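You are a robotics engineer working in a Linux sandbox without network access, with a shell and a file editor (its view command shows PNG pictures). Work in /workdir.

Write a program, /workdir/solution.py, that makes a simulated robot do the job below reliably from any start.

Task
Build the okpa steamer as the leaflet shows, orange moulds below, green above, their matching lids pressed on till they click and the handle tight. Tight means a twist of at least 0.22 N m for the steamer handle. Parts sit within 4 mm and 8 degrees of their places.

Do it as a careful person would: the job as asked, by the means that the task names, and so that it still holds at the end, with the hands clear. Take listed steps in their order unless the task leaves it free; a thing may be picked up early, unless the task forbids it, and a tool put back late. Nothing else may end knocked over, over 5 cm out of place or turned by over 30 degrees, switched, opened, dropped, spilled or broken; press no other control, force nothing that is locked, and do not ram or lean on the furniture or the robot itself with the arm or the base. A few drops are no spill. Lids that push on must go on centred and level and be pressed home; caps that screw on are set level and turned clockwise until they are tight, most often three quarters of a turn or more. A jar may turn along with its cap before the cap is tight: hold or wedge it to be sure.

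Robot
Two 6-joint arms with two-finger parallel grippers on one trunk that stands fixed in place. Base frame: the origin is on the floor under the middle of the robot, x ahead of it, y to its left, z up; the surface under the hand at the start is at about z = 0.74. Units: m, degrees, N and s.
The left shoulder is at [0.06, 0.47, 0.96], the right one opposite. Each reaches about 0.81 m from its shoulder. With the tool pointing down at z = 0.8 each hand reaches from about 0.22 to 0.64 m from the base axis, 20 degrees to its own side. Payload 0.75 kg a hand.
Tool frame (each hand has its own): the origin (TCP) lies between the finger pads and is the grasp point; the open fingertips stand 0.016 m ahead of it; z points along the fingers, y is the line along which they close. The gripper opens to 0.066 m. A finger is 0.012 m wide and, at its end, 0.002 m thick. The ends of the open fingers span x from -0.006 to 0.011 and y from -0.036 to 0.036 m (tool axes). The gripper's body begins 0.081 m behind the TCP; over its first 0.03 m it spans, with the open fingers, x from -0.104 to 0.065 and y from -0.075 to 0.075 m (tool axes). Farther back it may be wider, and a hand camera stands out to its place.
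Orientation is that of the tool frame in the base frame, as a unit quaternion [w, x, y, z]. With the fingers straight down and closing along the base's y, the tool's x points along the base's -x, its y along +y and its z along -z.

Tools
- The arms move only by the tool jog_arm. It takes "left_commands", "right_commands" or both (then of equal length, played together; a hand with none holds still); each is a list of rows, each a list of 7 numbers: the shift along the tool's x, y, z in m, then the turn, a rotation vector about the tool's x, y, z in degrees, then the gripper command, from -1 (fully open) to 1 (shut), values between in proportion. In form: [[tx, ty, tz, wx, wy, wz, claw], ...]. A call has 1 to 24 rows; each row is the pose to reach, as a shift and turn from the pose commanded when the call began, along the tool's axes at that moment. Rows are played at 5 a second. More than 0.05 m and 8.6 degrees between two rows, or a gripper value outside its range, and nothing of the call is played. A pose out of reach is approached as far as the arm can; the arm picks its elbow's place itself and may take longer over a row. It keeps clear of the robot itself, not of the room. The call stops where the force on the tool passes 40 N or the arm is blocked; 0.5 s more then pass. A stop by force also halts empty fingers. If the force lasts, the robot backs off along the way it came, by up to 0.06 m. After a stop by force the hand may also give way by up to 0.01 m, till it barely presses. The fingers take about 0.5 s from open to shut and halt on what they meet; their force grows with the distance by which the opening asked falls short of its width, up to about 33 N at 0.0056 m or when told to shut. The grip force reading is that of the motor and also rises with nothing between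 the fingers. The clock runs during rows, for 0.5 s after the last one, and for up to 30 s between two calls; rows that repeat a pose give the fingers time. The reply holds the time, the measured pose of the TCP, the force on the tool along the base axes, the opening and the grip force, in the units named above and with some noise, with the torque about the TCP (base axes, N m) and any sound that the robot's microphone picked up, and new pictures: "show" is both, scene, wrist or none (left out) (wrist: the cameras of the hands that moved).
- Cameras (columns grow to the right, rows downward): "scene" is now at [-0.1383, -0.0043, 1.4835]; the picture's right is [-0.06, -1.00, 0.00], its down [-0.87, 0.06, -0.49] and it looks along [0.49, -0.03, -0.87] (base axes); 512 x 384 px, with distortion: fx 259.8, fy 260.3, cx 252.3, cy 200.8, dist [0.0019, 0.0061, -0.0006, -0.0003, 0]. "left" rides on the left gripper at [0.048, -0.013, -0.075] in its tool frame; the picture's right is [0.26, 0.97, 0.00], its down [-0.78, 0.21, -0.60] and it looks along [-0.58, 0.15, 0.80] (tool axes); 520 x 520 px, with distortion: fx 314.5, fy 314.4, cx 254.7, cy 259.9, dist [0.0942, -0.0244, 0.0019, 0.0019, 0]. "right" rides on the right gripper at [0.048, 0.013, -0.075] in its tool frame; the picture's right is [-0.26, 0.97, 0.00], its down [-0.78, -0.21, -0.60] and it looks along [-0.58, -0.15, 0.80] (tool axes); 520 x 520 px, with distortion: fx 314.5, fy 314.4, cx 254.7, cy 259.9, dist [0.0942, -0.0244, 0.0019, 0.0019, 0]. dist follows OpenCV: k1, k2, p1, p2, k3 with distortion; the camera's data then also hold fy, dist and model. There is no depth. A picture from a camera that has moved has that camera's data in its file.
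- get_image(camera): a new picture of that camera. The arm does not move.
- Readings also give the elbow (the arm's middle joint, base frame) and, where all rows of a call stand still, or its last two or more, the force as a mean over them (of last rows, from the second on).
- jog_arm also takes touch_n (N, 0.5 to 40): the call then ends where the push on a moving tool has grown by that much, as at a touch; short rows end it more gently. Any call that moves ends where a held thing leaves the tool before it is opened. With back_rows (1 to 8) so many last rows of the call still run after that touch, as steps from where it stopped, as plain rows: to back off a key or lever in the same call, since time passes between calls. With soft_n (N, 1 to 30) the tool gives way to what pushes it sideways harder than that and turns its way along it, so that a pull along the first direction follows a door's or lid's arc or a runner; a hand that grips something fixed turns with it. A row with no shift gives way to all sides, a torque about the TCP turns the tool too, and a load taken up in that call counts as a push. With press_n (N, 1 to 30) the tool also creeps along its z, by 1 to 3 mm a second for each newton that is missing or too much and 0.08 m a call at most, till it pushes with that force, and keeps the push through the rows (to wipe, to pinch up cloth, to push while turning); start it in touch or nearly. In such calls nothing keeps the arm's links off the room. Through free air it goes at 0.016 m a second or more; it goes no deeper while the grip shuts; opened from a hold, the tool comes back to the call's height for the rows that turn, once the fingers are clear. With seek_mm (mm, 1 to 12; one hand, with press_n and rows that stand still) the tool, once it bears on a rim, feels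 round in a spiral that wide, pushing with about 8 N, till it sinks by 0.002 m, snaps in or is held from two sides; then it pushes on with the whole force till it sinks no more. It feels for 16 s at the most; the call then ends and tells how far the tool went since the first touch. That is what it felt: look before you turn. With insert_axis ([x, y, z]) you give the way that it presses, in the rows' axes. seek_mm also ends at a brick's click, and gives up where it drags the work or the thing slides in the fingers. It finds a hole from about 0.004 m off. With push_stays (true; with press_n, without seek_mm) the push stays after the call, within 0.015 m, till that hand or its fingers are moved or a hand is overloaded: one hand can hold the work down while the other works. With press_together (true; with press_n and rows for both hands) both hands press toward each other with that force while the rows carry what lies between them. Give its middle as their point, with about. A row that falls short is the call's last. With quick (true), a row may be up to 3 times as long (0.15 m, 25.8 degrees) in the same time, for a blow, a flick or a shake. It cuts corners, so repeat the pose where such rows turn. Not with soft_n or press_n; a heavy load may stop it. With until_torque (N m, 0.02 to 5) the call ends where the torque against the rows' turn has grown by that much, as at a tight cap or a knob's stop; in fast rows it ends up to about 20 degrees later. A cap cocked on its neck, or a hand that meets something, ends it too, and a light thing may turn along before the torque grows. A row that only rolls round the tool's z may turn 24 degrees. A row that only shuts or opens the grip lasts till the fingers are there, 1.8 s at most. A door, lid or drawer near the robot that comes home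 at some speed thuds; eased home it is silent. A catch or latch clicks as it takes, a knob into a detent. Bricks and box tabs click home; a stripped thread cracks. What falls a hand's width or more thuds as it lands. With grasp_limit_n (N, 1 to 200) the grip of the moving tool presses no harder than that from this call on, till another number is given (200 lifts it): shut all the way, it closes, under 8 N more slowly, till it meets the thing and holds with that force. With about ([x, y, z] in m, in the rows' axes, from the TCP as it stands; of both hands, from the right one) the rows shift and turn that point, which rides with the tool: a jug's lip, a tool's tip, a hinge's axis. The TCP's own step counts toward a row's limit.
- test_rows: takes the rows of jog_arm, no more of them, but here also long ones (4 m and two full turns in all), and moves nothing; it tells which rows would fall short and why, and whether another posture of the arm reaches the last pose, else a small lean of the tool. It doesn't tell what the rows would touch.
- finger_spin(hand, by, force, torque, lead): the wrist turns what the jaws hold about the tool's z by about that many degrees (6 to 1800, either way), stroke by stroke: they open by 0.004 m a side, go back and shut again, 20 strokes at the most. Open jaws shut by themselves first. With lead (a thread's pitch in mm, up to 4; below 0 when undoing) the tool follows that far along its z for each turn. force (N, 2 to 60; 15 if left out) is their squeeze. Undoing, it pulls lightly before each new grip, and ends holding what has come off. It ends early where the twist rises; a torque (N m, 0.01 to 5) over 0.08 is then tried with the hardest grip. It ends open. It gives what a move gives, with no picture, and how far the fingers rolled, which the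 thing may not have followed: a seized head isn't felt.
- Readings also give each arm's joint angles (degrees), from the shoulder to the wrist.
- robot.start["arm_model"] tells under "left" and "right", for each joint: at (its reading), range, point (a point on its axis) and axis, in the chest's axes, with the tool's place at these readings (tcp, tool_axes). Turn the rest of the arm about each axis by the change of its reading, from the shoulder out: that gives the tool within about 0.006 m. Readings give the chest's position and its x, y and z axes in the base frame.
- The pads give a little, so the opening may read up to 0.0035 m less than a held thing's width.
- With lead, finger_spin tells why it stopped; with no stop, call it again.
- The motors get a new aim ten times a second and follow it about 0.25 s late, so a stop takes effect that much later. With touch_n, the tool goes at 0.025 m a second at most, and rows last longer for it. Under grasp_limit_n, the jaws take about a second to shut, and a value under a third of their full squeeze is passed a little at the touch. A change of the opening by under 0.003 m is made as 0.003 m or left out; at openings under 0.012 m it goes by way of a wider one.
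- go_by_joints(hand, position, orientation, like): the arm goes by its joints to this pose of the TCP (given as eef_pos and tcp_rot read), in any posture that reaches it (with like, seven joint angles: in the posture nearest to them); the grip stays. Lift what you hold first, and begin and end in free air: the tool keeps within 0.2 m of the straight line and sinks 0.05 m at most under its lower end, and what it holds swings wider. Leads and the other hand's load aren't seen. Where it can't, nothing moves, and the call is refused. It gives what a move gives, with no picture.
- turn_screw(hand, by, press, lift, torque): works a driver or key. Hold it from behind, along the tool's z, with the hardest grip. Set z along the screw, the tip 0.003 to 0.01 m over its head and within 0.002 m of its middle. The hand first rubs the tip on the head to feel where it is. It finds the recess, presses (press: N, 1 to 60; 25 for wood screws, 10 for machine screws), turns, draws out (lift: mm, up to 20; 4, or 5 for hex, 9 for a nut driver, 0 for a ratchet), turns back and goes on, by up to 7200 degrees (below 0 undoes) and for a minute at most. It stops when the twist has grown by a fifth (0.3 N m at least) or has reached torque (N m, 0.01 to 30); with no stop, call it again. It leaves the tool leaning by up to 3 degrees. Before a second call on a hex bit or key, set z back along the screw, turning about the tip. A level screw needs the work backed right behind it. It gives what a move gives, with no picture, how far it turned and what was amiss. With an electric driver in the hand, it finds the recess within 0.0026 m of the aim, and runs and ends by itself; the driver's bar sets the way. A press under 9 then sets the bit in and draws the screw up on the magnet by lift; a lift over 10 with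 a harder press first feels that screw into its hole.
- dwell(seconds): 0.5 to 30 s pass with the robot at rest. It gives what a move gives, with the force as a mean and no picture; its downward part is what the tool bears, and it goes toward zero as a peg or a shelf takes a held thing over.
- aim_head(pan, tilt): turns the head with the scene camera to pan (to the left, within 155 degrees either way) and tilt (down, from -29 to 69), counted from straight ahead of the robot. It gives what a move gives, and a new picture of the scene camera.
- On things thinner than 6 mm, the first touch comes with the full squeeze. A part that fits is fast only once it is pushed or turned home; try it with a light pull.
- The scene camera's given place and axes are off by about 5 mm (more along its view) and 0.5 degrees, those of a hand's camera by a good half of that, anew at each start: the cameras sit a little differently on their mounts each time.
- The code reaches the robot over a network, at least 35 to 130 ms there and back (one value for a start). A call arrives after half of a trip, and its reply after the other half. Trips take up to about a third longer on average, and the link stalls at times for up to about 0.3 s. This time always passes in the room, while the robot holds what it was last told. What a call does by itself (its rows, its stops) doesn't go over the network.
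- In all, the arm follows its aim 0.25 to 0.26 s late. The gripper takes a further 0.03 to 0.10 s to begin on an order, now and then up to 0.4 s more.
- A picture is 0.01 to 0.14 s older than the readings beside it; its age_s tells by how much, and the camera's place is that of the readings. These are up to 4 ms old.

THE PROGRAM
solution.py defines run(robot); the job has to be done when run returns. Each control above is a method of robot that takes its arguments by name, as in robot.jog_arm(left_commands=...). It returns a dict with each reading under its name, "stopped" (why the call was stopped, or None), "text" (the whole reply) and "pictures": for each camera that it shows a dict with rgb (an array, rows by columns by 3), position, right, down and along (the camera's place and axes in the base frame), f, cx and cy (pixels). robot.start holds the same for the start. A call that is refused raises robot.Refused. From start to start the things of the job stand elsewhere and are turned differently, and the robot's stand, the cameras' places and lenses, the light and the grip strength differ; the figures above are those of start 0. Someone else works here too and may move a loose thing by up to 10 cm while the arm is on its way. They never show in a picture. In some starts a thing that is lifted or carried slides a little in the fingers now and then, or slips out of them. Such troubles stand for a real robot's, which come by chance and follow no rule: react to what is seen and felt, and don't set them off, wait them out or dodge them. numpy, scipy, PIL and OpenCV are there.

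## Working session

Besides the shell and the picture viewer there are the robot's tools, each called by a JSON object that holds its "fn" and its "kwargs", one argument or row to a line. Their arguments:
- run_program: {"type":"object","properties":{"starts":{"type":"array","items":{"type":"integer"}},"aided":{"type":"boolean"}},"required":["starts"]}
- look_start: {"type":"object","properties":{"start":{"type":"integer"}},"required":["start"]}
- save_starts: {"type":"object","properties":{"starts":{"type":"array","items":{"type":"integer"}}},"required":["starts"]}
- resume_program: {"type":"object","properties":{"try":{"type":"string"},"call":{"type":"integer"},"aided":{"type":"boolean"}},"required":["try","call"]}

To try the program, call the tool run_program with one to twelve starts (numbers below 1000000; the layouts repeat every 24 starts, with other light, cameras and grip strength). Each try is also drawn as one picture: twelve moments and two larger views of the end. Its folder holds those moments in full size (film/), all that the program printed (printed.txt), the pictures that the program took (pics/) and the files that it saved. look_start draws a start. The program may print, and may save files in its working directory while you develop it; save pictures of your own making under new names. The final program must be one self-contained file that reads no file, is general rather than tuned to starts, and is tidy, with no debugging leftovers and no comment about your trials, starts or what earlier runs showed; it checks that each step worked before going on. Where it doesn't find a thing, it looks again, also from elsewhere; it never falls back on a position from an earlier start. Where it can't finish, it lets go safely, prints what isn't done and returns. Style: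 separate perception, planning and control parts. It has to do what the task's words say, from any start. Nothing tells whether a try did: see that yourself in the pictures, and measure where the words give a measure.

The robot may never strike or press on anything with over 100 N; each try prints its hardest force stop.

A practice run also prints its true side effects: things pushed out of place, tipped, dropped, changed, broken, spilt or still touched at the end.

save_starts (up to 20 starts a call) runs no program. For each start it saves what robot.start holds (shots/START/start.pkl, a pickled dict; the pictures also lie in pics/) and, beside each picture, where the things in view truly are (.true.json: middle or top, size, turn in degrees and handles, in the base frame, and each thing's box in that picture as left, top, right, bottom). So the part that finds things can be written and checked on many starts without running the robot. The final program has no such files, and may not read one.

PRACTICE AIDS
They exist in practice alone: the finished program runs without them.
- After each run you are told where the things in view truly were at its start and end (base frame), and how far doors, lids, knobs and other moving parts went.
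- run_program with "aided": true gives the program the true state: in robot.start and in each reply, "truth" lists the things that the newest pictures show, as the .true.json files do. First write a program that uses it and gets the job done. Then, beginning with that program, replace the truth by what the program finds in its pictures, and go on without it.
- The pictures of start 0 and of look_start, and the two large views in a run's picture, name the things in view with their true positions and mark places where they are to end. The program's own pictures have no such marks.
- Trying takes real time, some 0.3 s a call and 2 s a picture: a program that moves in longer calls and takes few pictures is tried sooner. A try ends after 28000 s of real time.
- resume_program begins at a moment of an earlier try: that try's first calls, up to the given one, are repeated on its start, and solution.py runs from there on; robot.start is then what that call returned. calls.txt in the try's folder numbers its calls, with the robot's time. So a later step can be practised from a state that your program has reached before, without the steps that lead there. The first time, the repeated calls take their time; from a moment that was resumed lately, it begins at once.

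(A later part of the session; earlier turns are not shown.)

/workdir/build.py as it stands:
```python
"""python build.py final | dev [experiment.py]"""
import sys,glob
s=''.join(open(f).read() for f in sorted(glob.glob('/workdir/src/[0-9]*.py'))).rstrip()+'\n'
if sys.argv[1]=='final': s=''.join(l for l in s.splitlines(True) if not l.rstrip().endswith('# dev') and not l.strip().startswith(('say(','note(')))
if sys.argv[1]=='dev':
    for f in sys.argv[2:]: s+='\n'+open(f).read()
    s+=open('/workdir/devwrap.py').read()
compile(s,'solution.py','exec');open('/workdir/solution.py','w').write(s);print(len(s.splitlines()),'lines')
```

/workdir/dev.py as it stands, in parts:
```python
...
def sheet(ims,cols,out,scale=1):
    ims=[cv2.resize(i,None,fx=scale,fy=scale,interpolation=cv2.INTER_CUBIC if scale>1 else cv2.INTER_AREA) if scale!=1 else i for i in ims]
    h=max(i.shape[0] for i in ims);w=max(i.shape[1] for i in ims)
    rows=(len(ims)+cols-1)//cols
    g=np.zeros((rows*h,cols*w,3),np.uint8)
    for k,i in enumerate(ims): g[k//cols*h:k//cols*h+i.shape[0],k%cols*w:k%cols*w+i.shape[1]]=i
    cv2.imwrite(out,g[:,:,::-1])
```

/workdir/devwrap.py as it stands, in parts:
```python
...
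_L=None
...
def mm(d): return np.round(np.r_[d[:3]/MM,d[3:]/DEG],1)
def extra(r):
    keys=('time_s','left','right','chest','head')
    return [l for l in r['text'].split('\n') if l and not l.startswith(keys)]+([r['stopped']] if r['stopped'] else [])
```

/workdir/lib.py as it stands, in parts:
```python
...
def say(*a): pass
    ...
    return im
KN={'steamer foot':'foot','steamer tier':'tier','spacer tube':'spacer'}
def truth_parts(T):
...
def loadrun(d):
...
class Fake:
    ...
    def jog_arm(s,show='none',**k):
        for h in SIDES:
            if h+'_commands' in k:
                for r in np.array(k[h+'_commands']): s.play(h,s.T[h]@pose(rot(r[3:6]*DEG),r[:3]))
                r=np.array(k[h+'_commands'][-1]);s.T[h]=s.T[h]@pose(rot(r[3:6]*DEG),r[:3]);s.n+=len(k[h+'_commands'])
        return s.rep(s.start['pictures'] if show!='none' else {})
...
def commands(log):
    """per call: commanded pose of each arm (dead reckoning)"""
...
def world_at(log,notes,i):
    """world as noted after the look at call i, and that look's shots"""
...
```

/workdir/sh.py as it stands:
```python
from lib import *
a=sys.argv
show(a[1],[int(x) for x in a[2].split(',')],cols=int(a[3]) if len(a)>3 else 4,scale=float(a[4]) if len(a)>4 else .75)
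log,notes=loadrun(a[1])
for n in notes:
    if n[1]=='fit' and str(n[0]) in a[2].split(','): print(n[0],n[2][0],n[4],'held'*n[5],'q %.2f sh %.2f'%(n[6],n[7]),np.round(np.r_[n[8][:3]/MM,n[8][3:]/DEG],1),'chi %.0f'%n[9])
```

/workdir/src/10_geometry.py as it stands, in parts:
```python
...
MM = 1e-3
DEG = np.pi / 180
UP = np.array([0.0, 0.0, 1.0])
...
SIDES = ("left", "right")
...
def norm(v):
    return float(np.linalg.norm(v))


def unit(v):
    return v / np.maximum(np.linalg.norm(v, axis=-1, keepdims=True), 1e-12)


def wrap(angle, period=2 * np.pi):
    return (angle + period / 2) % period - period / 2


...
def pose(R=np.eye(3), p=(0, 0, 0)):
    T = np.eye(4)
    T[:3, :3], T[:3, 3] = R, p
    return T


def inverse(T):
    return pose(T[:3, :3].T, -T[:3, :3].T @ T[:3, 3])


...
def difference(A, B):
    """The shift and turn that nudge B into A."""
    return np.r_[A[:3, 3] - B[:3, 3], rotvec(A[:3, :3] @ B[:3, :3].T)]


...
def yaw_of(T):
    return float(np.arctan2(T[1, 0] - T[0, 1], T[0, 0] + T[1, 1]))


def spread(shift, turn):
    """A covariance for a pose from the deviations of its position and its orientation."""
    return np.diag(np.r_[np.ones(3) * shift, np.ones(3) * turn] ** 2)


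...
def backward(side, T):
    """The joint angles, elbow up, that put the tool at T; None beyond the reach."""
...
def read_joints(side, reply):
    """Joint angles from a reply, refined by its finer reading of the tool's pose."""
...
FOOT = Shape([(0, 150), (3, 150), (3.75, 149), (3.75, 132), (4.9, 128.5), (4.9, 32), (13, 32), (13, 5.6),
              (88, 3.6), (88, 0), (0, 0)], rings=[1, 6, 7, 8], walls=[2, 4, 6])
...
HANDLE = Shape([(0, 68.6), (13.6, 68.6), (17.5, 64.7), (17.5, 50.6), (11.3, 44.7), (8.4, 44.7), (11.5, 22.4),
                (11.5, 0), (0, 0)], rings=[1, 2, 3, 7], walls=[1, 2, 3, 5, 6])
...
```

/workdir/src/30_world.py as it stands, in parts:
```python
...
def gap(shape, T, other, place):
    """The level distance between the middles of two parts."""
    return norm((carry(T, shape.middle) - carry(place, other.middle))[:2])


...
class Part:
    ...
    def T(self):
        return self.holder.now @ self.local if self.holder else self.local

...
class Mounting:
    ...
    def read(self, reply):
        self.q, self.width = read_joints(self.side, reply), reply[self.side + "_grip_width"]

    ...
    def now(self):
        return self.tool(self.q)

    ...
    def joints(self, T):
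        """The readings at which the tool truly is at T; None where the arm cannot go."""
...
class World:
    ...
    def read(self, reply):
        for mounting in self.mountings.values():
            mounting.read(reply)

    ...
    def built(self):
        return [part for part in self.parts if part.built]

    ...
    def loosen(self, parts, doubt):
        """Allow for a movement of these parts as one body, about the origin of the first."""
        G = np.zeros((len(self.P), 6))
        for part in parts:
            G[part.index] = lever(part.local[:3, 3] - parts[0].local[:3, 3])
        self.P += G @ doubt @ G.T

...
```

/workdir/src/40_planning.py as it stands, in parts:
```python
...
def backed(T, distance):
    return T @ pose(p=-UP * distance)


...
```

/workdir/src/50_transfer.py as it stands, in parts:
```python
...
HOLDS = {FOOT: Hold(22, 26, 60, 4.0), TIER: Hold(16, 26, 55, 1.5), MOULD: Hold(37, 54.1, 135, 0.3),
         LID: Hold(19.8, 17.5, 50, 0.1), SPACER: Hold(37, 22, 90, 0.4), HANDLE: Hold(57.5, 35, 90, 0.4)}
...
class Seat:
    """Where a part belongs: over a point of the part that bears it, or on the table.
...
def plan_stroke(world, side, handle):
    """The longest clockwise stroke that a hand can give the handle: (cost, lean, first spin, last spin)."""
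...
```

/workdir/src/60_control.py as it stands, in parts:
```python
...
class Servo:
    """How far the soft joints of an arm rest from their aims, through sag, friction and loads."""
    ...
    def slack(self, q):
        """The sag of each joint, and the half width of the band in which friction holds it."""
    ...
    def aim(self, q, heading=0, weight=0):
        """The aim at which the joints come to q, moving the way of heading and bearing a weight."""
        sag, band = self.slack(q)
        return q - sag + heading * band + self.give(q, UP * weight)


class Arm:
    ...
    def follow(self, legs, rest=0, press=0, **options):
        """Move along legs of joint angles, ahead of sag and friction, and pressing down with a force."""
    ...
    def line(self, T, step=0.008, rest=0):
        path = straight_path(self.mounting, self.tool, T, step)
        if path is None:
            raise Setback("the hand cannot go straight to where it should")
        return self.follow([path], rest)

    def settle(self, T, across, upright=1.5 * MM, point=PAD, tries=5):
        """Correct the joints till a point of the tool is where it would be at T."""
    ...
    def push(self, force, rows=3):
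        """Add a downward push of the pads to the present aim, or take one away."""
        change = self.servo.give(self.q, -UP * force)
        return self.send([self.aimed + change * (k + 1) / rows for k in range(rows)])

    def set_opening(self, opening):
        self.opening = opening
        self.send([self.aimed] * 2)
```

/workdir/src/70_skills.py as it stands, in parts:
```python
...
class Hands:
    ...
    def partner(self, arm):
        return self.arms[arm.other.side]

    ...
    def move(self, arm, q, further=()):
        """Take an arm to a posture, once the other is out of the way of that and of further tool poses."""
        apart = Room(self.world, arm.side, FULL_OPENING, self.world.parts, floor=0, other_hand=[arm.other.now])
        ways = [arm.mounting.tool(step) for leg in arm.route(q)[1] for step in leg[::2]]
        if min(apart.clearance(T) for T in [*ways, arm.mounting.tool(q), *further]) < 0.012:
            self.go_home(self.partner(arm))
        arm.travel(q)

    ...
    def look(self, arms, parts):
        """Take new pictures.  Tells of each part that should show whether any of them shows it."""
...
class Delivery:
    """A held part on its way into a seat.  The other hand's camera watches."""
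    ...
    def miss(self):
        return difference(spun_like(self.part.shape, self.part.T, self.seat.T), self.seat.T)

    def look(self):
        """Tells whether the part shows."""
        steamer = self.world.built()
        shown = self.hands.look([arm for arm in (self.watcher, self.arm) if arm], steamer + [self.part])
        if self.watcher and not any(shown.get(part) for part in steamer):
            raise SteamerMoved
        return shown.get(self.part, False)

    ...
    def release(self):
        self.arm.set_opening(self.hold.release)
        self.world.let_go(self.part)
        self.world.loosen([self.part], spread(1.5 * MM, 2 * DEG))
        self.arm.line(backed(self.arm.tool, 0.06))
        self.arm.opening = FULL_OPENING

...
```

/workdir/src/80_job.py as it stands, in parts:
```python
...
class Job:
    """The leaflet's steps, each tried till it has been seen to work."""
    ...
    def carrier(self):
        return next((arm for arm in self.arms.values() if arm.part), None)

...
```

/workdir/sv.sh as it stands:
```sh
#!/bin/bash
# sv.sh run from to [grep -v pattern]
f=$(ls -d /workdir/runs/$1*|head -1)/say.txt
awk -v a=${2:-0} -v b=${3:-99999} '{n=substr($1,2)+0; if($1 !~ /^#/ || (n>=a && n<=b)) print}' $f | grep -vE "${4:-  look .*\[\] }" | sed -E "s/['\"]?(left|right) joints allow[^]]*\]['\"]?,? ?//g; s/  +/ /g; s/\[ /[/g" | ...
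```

View /workdir/tmp/a.png

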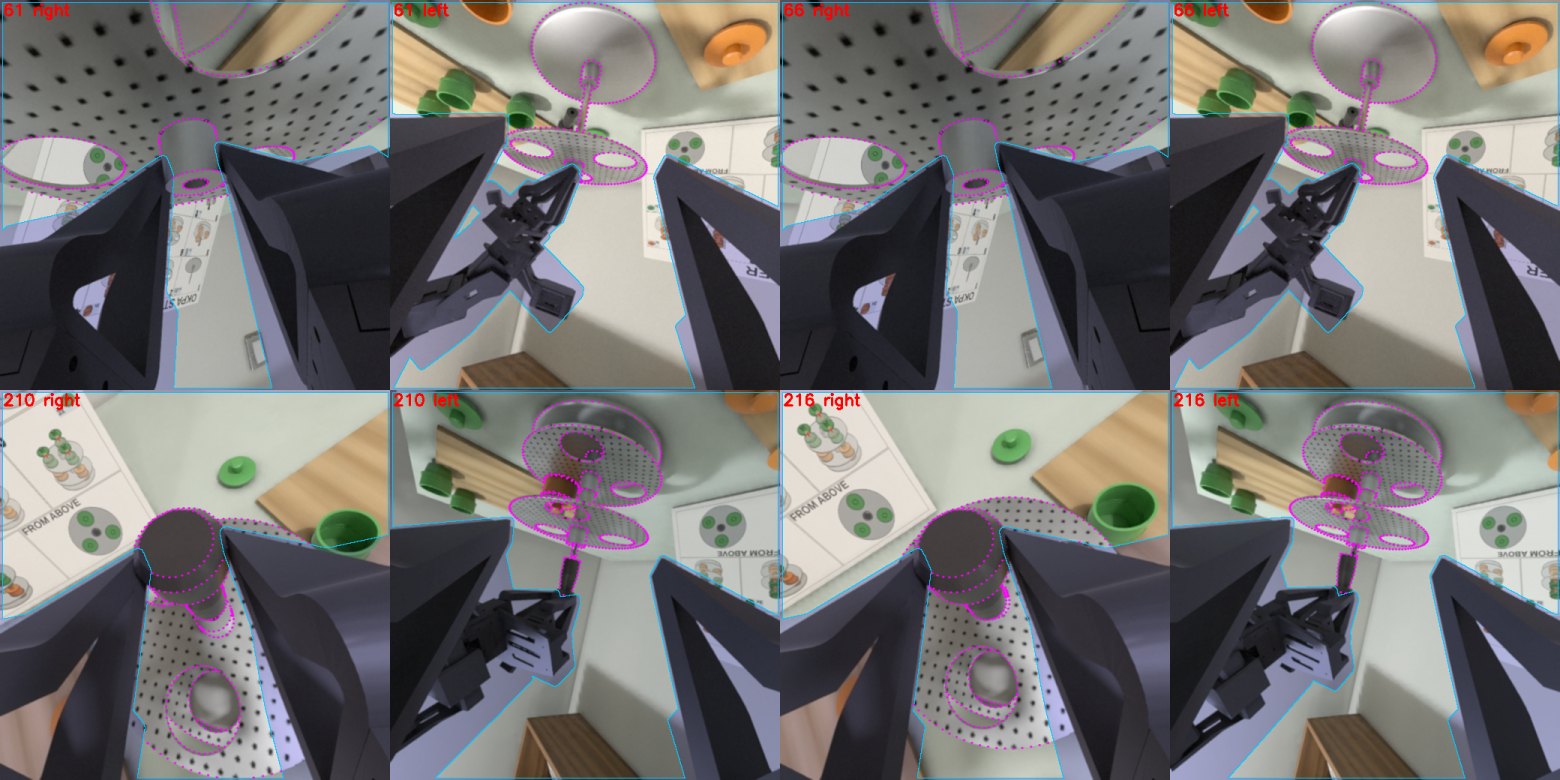

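```bash
cd /workdir && cat > t12.py <<'E'
from lib import *
ims=[]
for run in ['012_start144','012_start147','012_start149','012_start150','012_start161']:
    log,notes=loadrun(run)
    n=[n for n in notes if n[1]=='look'][0]
    H=[v[1] for v in n[2].values() if v[0]=='handle']
    if not H: print(run,'no handle');continue
    H=H[0];best=[]
    w,_,_=world_at(log,notes,n[0])
    for i,(name,k,r) in enumerate(log[:190]):
        if not isinstance(r,dict) or not r.get('pictures') or name!='jog_arm': continue
        w.read(r)
        for s,p in r['pictures'].items():
            m=w.mountings[s];cam=m.now@m.camera;T=inverse(cam)@H
            if T[2,3]<.05: continue
            c=unit(T[:3,3])@T[:3,2]
            u=np.array([254.7,259.9])+314*T[:2,3]/T[2,3]
            if 30<u[0]<490 and 30<u[1]<250: best.append((c/norm(T[:3,3]),p['file'],u,norm(T[:3,3])))
    for sc,f,u,d in sorted(best,key=lambda b:-b[0])[:2]:
        im=cv2.getRectSubPix(cv2.imread(f)[:,:,::-1].copy(),(100,100),tuple(u));im=(255*(im/255.)**.5).astype(np.uint8)
        ims.append(cv2.resize(im,None,fx=3,fy=3,interpolation=cv2.INTER_CUBIC));print(run,round(sc*d,2),round(d,2))
sheet(ims,5,'tmp/a.png',1)
E
python t12.py
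```

```text
012_start144 0.5 0.42
012_start144 0.5 0.42
012_start147 0.13 0.48
012_start147 -0.09 0.34
012_start149 -0.28 0.68
012_start149 -0.28 0.68
012_start150 0.37 0.41
012_start150 0.24 0.33
012_start161 0.73 0.45
012_start161 0.79 0.5
```

View /workdir/tmp/a.png

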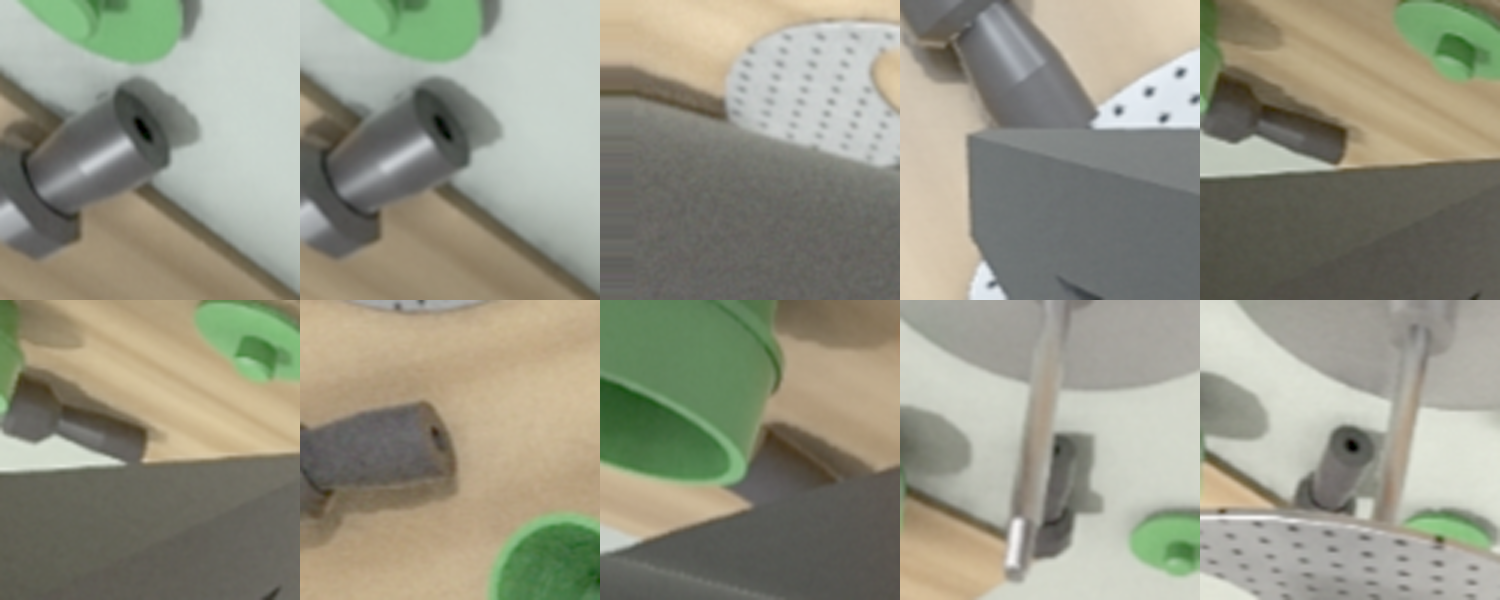

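```bash
cd /workdir && cat > t13.py <<'E'
from lib import *
import re
for run in sys.argv[1:]:
    log,notes=loadrun(run);d=glob.glob(f'runs/{run}*')[0]
    kind=None
    for l in open(d+'/say.txt'):
        m=re.match(r'#(\d+) ===== (?:then )?([a-z ]+?) (left|right)',l)
        if m: kind=m[2];side=m[3]
        m=re.match(r'#(\d+) (entry|hover)',l)
        if m and kind in('tier','spacer'):
            i=int(m[1]);tr=log[i][2].get('truth')
            if not tr: continue
            f=[t for t in tr if t['name']=='steamer foot'];p=[t for t in tr if KN.get(t['name'])==kind and t['centre'][2]>.88]
            if f and p: print(run,i,kind,side,m[2],'true',np.round((np.array(p[0]['centre'])-f[0]['centre'])[:2]/MM,1),'tilt',p[0]['tilt'],'est',l[l.rindex('['):].strip())
print(tr[0])
E
python t13.py 012_start144 012_start147 012_start149 012_start150 012_start161
```

```text
012_start144 58 tier left hover true [-3.  3.] tilt 0 est [ -1.9   1.6 134.9  -0.2  -0.   -0.5]
012_start144 61 tier left entry true [-1.  1.] tilt 0 est [  0.    0.1 124.    0.   -0.    0.1]
012_start144 154 spacer left hover true [ 0. -1.] tilt 0 est [  0.   -0.9 106.1  -0.1   0.1   0. ]
012_start144 156 spacer left entry true [ 0. -1.] tilt 0 est [-0.2 -0.2 97.5 -0.2  0.1  0. ]
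012_start144 178 tier right hover true [ 1. -2.] tilt 0 est [-0.1 -2.9 55.2 -0.1  0.1  0.7]
012_start144 181 tier right entry true [1. 1.] tilt 0 est [ 0.7  0.  48.9  0.  -0.   0.1]
012_start147 61 tier left hover true [-1.  1.] tilt 1 est [  0.8   1.2 134.    0.3   0.1   1.4]
012_start147 64 tier left entry true [-2.  0.] tilt 1 est [ -0.6   0.1 123.6   0.3  -0.1   0.5]
012_start149 59 tier right hover true [0. 0.] tilt 1 est [ -0.   -0.  132.9  -0.6  -0.2   0.1]
012_start149 65 tier right entry true [1. 0.] tilt 1 est [  0.5  -0.7 123.2  -0.2  -0.2   0. ]
012_start150 60 tier right hover true [3. 2.] tilt 1 est [  0.4   1.1 133.2  -1.1  -0.2   1.1]
012_start150 66 tier right entry true [3. 1.] tilt 1 est [  0.1   0.5 122.3   0.    0.    0.4]
012_start150 89 tier left hover true [ 4. -2.] tilt 1 est [  2.3  -2.1 135.3  -0.6  -0.6   0.7]
012_start150 93 tier left entry true [1. 0.] tilt 1 est [ -0.3  -0.6 121.3   0.1   0.1   0.1]
012_start161 58 tier right hover true [0. 3.] tilt 2 est [  0.6   0.3 130.7  -0.6   0.8  -0.6]
012_start161 61 tier right entry true [-1.  2.] tilt 1 est [  0.4  -0.5 121.2   0.    0.4  -0.5]
012_start161 66 tier right entry true [-2.  3.] tilt 1 est [ -0.   -0.  121.6   0.1   0.1  -0.1]
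012_start161 71 tier right entry true [-2.  3.] tilt 0 est [ -0.1   0.5 122.5   0.2   0.2  -0.1]
012_start161 75 tier right entry true [-2.  2.] tilt 0 est [  0.5  -0.7 122.6   0.    0.2  -0.4]
{'name': 'steamer foot', 'centre': [0.525, -0.148, 0.815], 'size': [0.176, 0.176, 0.15], 'yaw': -84.0, 'tilt': 0, 'foot_top_z': [0.74, 0.891]}
```

```bash
cd /workdir && df -h /workdir | tail -1 && cat >> devwrap.py <<'E'
def dump_state(h):
    w=h.world
    return dict(P=w.P.astype(np.float32),parts=[(p.local,p.holder and p.holder.side,p.confirmed,p.built) for p in w.parts],
        mounts={s:(m.offsets,m.base,m.camera,m.frame) for s,m in w.mountings.items()},
        arms={s:(a.heading.copy(),a.trim.copy(),a.opening,a.aimed.copy(),a.aim_known) for s,a in h.arms.items()})
def load_state(h,st):
    w=h.world;P=st['P'].astype(float);w.P=(P+P.T)/2+np.eye(len(P))*1e-11
    for p,(T,s,c,b) in zip(w.parts,st['parts']): p.local,p.holder,p.confirmed,p.built=T,s and w.mountings[s],c,b
    for s,m in w.mountings.items(): m.offsets,m.base,m.camera,m.frame=st['mounts'][s]
    for s,a in h.arms.items(): a.heading,a.trim,a.opening,a.aimed,a.aim_known=st['arms'][s]
def resumed(robot):
    import base64,zlib
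    job=Job(robot);load_state(job.hands,_pk.loads(zlib.decompress(base64.b64decode(STATE))));return job
E
cat > mkstate.py <<'E'
"""mkstate.py run call -> exp/state.py (state noted after the look at that call)"""
from lib import *
import base64,zlib
run,i=sys.argv[1],int(sys.argv[2]);log,notes=loadrun(run)
st=[n for n in notes if n[0]==i and n[1]=='state']
if st: st=st[-1][2]
else:
    w,_,_=world_at(log,notes,i);C=commands(log)[i];held=sys.argv[3]
    parts=[]
    for p in w.parts:
        h=p.kind=='handle'
        parts.append((inverse(w.mountings[held].now)@p.T if h else p.local,held if h else None,True,p.known and not h and gap(p.shape,p.T,FOOT,w.foot.T)<.08))
    st=dict(P=w.P,parts=parts,mounts={s:(m.offsets,m.base,m.camera,m.frame) for s,m in w.mountings.items()},
        arms={s:(np.zeros(6),np.zeros(6),0 if s==held else .066,backward(s,C[s]),True) for s in SIDES})
open('exp/state.py','w').write('STATE=%r\n'%base64.b64encode(zlib.compress(pickle.dumps(st))).decode())
E
python mkstate.py 012_start144 210 right; sed -n '208,213p' runs/012_start144/calls.txt
cat > exp/e4.py <<'E'
def turn_test(h,arm,handle,total_max=1100):
    w=h.world;hold=HOLDS[HANDLE];side=arm.side;t1,t2=[p for p in w.parts if p.kind=='tier']
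    cost,lean,a,b=plan_stroke(w,side,handle);watcher=h.partner(arm)
    say('stroke',cost,lean/DEG,a/DEG,b/DEG,side)
    arm.opening=hold.opening
    def tool(spin): return pose(p=np.r_[w.foot.T[:2,3],handle.T[2,3]])@hold.tool(lean,spin)
    h.move(arm,arm.mounting.joints(backed(tool(a),.06)))
    h.look([watcher,arm],w.built()+[handle])
    arm.line(tool(a),.004,rest=1)
    total=0;y0=yaw_of(t1.T)
    for k in range(24):
        arm.settle(tool(a),1.2*MM);arm.set_opening(0)
        n=int((a-b)/(15*DEG))+1;sp=np.linspace(a,b,n+1);top=0
        for s0,s1 in zip(sp,sp[1:]):
            path=[arm.mounting.joints(tool(x)) for x in np.linspace(s0,s1,5)[1:]]
            e=arm.follow([path],press=3);r=arm.reply
            tz=np.dot(r[side+'_ft_torque'],arm.tool[:3,2]);total+=s0-s1
            say('turn %.0f'%(total/DEG),'e5 %.2f'%(e[5]/DEG),'tz %.2f'%tz,'Mz',r[side+'_ft_torque'][2],r[side+'_ft_force'],mm(difference(arm.tool,tool(s1))),[x for x in extra(r) if 'allow' not in x])
        arm.push(-3);arm.set_opening(hold.release)
        w.loosen([handle],spread(1*MM,1*DEG));w.loosen(w.built(),spread(np.array([1,1,0])*MM,np.array([0,0,6])*DEG))
        h.look([watcher,arm],w.built()+[handle])
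        say('stroke end z %.1f'%((handle.T[2,3]-w.foot.T[2,3])/MM),'yaw t1 %.1f t2 %.1f'%(yaw_of(t1.T)/DEG,yaw_of(t2.T)/DEG),w.foot.T[:2,3]/MM,[(t['name'][8:],t['yaw']) for t in arm.reply.get('truth') or _L.log[-1][2].get('truth',[]) if 'steamer' in t['name']])
        if total>total_max*DEG or abs(wrap(yaw_of(t1.T)-y0,120*DEG))>12*DEG: break
        arm.follow([[arm.mounting.joints(tool(x)) for x in np.linspace(b,a,int((a-b)/(4*DEG))+2)[1:]]])
    arm.line(backed(arm.tool,.06))
def experiment(robot):
    job=resumed(robot);h=job.hands;w=job.world
    seat=Seat(w.foot,pose(p=UP*.132),.018,.7*MM,4)
    arm=job.carrier();d=Delivery(h,arm,seat);handle=arm.part
    d.spin=yaw_of(inverse(seat.T)@handle.T)
    say('start',mm(d.miss()))
    down=-arm.tool[:3,:3].T@UP
    r=robot.jog_arm(right_commands=[[0,0,0,0,0,0,1]]*8,press_n=6,seek_mm=4,insert_axis=down.tolist(),show='none');w.read(r)
    say('seek',mm(d.miss()),r['time_s'],r['right_ft_force'],extra(r))
    d.look();say('seen',mm(d.miss()))
    if d.miss()[2]>.0165: return
    arm.aimed=arm.servo.aim(arm.q);arm.aim_known=False
    d.release();d.look();say('released',mm(d.miss()))
    turn_test(h,arm,handle)
E
python build.py dev exp/state.py exp/e4.py
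```

```text
/dev/vda        252G  2.4G   79G   3% /
208 547.2 s jog_arm
209 548.5 s jog_arm
210 549.3 s jog_arm
211 552.3 s jog_arm
212 553.5 s jog_arm
213 554.7 s jog_arm
1841 lines
```

{"fn": "resume_program", "kwargs": {
  "try": "012_start144",
  "call": 210,
  "aided": true
}}

```text
start 144: the program ran to its end; ended at 568 s after 2 calls; force stops 0; side effects: steamer handle is still touched; picture: runs/013_start144/film.png
truly, at the start (base frame, m): steamer foot middle [0.456, -0.049, 0.815], turned -93.0 degrees; steamer tier middle [0.504, 0.328, 0.761], turned -169.0 degrees; orange mould middle [0.285, 0.379, 0.773], turned -35.0 degrees; orange mould middle [0.318, 0.26, 0.773], turned -177.0 degrees; orange mould middle [0.285, 0.151, 0.773], turned 104.0 degrees; steamer tier middle [0.49, -0.473, 0.761], turned -4.0 degrees; green mould middle [0.336, -0.443, 0.773], turned -91.0 degrees; green mould middle [0.279, -0.354, 0.773], turned 153.0 degrees; green mould middle [0.474, -0.206, 0.773], turned -160.0 degrees; spacer tube middle [0.596, 0.038, 0.765], turned 160.0 degrees; orange lid middle [0.59, 0.137, 0.761], turned -173.0 degrees; orange lid middle [0.484, 0.145, 0.761], turned -92.0 degrees; orange lid middle [0.398, 0.104, 0.758], turned -21.0 degrees; green lid middle [0.293, -0.122, 0.752], turned -126.0 degrees; green lid middle [0.288, 0.02, 0.752], turned 66.0 degrees; green lid middle [0.661, -0.206, 0.752], turned -21.0 degrees
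truly, at the end (base frame, m): steamer foot middle [0.458, -0.047, 0.815], turned -93.0 degrees; steamer tier middle [0.458, -0.046, 0.786], turned 45.0 degrees; orange mould middle [0.285, 0.379, 0.773], turned -35.0 degrees; orange mould middle [0.318, 0.26, 0.773], turned -177.0 degrees; orange mould middle [0.442, -0.105, 0.779], turned 60.0 degrees; steamer tier middle [0.458, -0.047, 0.861], turned 45.0 degrees; green mould middle [0.336, -0.443, 0.773], turned -91.0 degrees; green mould middle [0.279, -0.354, 0.773], turned 153.0 degrees; green mould middle [0.474, -0.206, 0.773], turned -160.0 degrees; spacer tube middle [0.459, -0.047, 0.824], turned 151.0 degrees; orange lid middle [0.59, 0.137, 0.761], turned -173.0 degrees; orange lid middle [0.484, 0.145, 0.761], turned -92.0 degrees; orange lid middle [0.442, -0.105, 0.809], turned -28.0 degrees; green lid middle [0.293, -0.122, 0.752], turned -126.0 degrees; green lid middle [0.288, 0.02, 0.752], turned 66.0 degrees; green lid middle [0.661, -0.206, 0.752], turned -21.0 degrees
calls 3 real 51 cpu 1
```

```bash
cd /workdir && W=500 ./sv.sh 013 0 999; python - <<'E'
import sys;sys.path.insert(0,'/workdir')
from lib import *
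log,notes=loadrun('013')
ims=[cv2.imread(p['file'])[:,:,::-1] for p in log[-1][2]['pictures'].values()]
ims[1]=cv2.resize(ims[1][140:270,180:310],(520,520),interpolation=cv2.INTER_CUBIC)
sheet(ims,2,'tmp/a.png',1)
E
```

```text
#0 start [0. -0.6 22.6 -0.1 -0.1 -0. ]
#1 seek [3. -0.6 17.3 0.4 -2.1 -0. ] 567.5 [-1.9, -3.7, 7.1] ['the right tool went since the first touch: [0.0001, -0.001, -0.0002]']
#2 seen [2.8 1.3 17.3 0.4 -2. 0. ]
```

View /workdir/tmp/a.png

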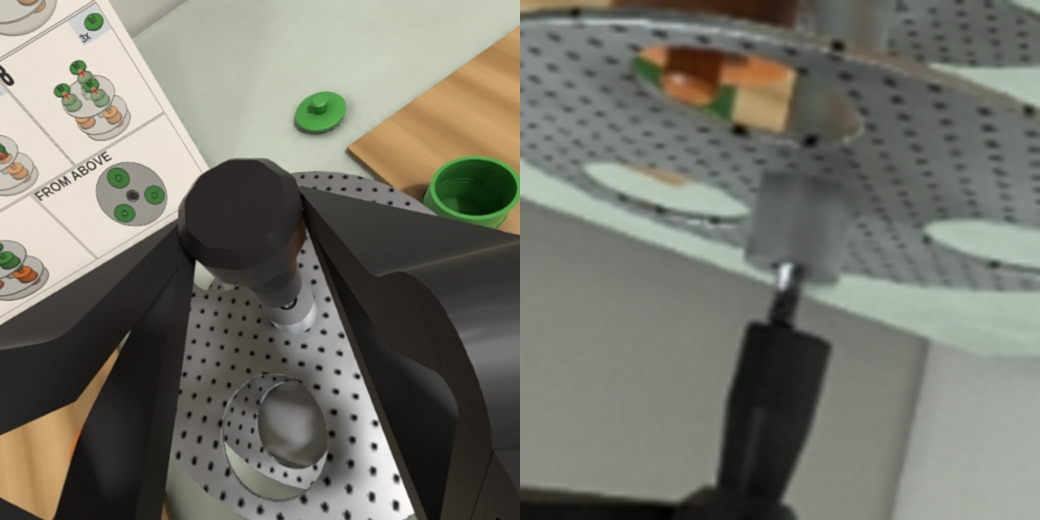

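```bash
cd /workdir && cat > t14.py <<'E'
from lib import *
Z=[];S=[]
for run in ['012_start144','012_start147','012_start149','012_start150','012_start161']:
    log,notes=loadrun(run);C=commands(log)
    for i in range(5,len(log)):
        n,k,r=log[i];r0=log[i-1][2]
        if n!='jog_arm' or not isinstance(r0,dict) or 'left_eef_pos' not in r0 or r['stopped']: continue
        for s in SIDES:
            if s+'_commands' not in k or C[i][s] is None or C[i-1][s] is None: continue
            rows=np.array(k[s+'_commands']);q0,q1=read_joints(s,r0),read_joints(s,r)
            if abs(rows[:,:6]).max()==0 and k.get('show')=='wrist': Z.append(np.r_[(q1-q0)/DEG,(np.array(r[s+'_eef_pos'])-r0[s+'_eef_pos'])/MM])
    for n in notes:
        if n[1]=='settle':
            i=n[0];s=n[2]
            if C[i][s] is None or C[i-1][s] is None: continue
            c0,c1=backward(s,C[i-1][s]),backward(s,C[i][s]);q0,q1=read_joints(s,log[i-1][2]),read_joints(s,log[i][2])
            S.append((run[-3:],i,(c1-c0)/DEG,(q1-q0)/DEG,(q1-c1-Servo(s).slack(q1)[0])/Servo(s).slack(q1)[1],n[3][:3]/MM))
Z=np.array(Z);print('zero moves',len(Z),'rms',np.sqrt((Z**2).mean(0)),'p90',np.percentile(abs(Z),90,axis=0))
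E_=np.array([s[5] for s in S]);print('settle',len(S),np.median(abs(E_),0),np.percentile(abs(E_),90,axis=0))
for s in [s for s in S if s[0] in('144','161')][8:40]: print(s[0],s[1],'dc',s[2],'dq',s[3],'e',np.round(s[5],1))
E
python t14.py
```

```text
zero moves 467 rms [0.02 0.05 0.09 0.08 0.09 0.09 0.29 0.25 0.45] p90 [0.02 0.08 0.11 0.12 0.12 0.09 0.4  0.3  0.4 ]
settle 212 [1.09 1.41 3.66] [2.66 3.11 8.55]
144 179 dc [ 0.38  0.4   1.42 -0.34 -1.82  1.16] dq [ 0.2   0.5   0.84 -0.34 -1.43  0.88] e [-0.1 -1.5 -0.7]
144 180 dc [ 0.02  0.08 -1.17  0.15  0.38 -0.29] dq [ 0.03  0.27 -0.94  0.09  0.63  0.02] e [0.6 0.1 1.8]
144 205 dc [-0.01  0.67  0.83  0.19 -0.88  1.38] dq [ 0.01  0.71  0.69  0.01 -0.88  1.42] e [ 0.4 -1.  -1.5]
144 206 dc [ 0.   -1.75 -1.08  0.12  0.11 -0.82] dq [ 0.03 -0.24 -0.07  0.01 -0.2  -0.6 ] e [0.4 0.1 1. ]
144 207 dc [-0.01  0.87 -0.04  0.12  0.03  0.41] dq [-0.02  0.01 -0.09  0.2  -0.27  0.46] e [0.6 1.1 0.5]
144 208 dc [-0.    0.02  0.49 -0.08  0.25 -0.08] dq [-0.03 -0.01 -0.2   0.12  0.88 -0.22] e [-0.1 -1.4  1.9]
144 209 dc [ 0.01  0.02  0.55  0.02 -0.43 -0.02] dq [ 0.03  0.01  0.21  0.04 -0.36  0.01] e [-0.2 -0.6  0.3]
144 243 dc [ 0.   -1.7   1.02 -0.14 -0.28  0.35] dq [-0.07 -0.43  1.13  0.17 -0.55  0.02] e [-1.9  1.1 -1.7]
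144 244 dc [-0.05  0.85 -1.13 -0.04  0.18 -0.03] dq [ 0.   -0.08 -0.68 -0.06  0.13 -0.05] e [-0.6  1.9  2.9]
144 245 dc [-0.05  0.88  1.11 -0.02  0.   -0.01] dq [-0.07  0.21  0.86 -0.08 -0.16 -0.02] e [-1.4  0.1 -4.1]
144 246 dc [-0.03 -1.73 -1.17  0.    0.19 -0.01] dq [-0.17 -0.06 -1.29 -0.06  0.65  0.07] e [ 1.1 -0.3  3.5]
144 247 dc [ 0.58  0.83  1.17  0.02 -0.42 -0.03] dq [ 0.01  0.09  1.35 -0.03 -0.98 -0.18] e [ 0.7 -0.7 -4.6]
144 312 dc [-0.    0.    0.   -0.14 -0.    0.35] dq [-0.09  0.24 -0.5   0.17  0.23 -0.14] e [0.1 1.3 0.6]
144 313 dc [ 0.27 -1.72  1.09 -0.06 -0.12  0.08] dq [-0.01 -0.41  1.1  -0.15 -0.42  0.09] e [-0.9 -0.4 -1.5]
144 314 dc [-0.01  1.79 -1.17 -0.01  0.29  0.05] dq [-0.01  0.23 -0.76  0.    0.54 -0.  ] e [-0.6 -0.1  0.3]
161 59 dc [-0.4   0.23  1.99  2.4  -2.66 -3.08] dq [-0.21  0.03  1.97  2.43 -2.8  -3.06] e [0.1 0.8 1.3]
161 60 dc [ 0.28  0.02 -0.49 -0.38  0.15  0.41] dq [-0.04  0.11  0.1  -0.19  0.06  0.21] e [-0.2 -0.2 -0.7]
161 64 dc [-0.    1.69  1.34  0.42 -0.88 -1.05] dq [-0.    0.18  0.25  0.4  -0.46 -0.8 ] e [1.  1.  2.4]
161 65 dc [-0.    0.03  0.03 -0.23  0.35  0.44] dq [-0.01  0.07  0.31  0.04 -0.02  0.04] e [-0.3  0.2 -0.3]
161 69 dc [-0.    1.69  1.34  0.56 -0.88 -1.05] dq [-0.01  0.2   0.56  0.05 -0.84 -0.18] e [ 1.3 -0.9  1. ]
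161 70 dc [ 0.01  0.03 -0.5   0.13  0.36 -0.15] dq [ 0.03  0.05  0.01  0.7   0.24 -0.91] e [-0.1  0.4  0.5]
161 74 dc [-0.    1.69  1.34  0.56 -0.88 -1.05] dq [ 0.    0.13  0.42 -0.01 -0.62 -0.02] e [ 0.5 -0.6  0.7]
161 86 dc [-0.28  2.73 -0.91  2.06 -1.7  -2.95] dq [-0.06  2.42 -0.34  1.94 -1.94 -2.59] e [2.5 0.1 1.3]
```

```bash
cd /workdir && python sh.py 012_start144 74 4 .75 && mv tmp/a.png tmp/b.png; python sh.py 012_start161 92,98 4 .75;mv tmp/a.png tmp/c.png; python sh.py 012_start150 142 4 .75; python - <<'E'
import cv2,numpy as np
cv2.imwrite('/workdir/tmp/a.png',np.hstack([cv2.imread('/workdir/tmp/%s.png'%k) for k in 'bc']+[cv2.imread('/workdir/tmp/a.png')[:,:390]]))
E
```

```text
74 r orange mould  q 0.71 sh 0.95 [-2.1 -0.3  1.5  0.  -0.6  0. ] chi 2
74 r orange lid  q 0.90 sh 0.48 [ 0.1 -0.5  1.   0.4  0.3  0.1] chi 1
142 l foot  q 0.78 sh 0.53 [ 1.4 -1.3 -2.   0.6 -0.1  0. ] chi 2
142 l tier  q 0.69 sh 0.79 [ 0.2  0.4 -0.  -0.7  0.4 -0.4] chi 3
142 l orange mould  q 0.74 sh 0.64 [-1.1  1.   0.1  0.8  0.9  0. ] chi 1
142 r tier  q 0.76 sh 0.24 [-0.1 -0.3  0.1 -0.3  0.5  0.1] chi 1
142 r orange mould  q 0.80 sh 0.55 [-0.3 -0.3  0.3  0.  -0.1 -0. ] chi 0
```

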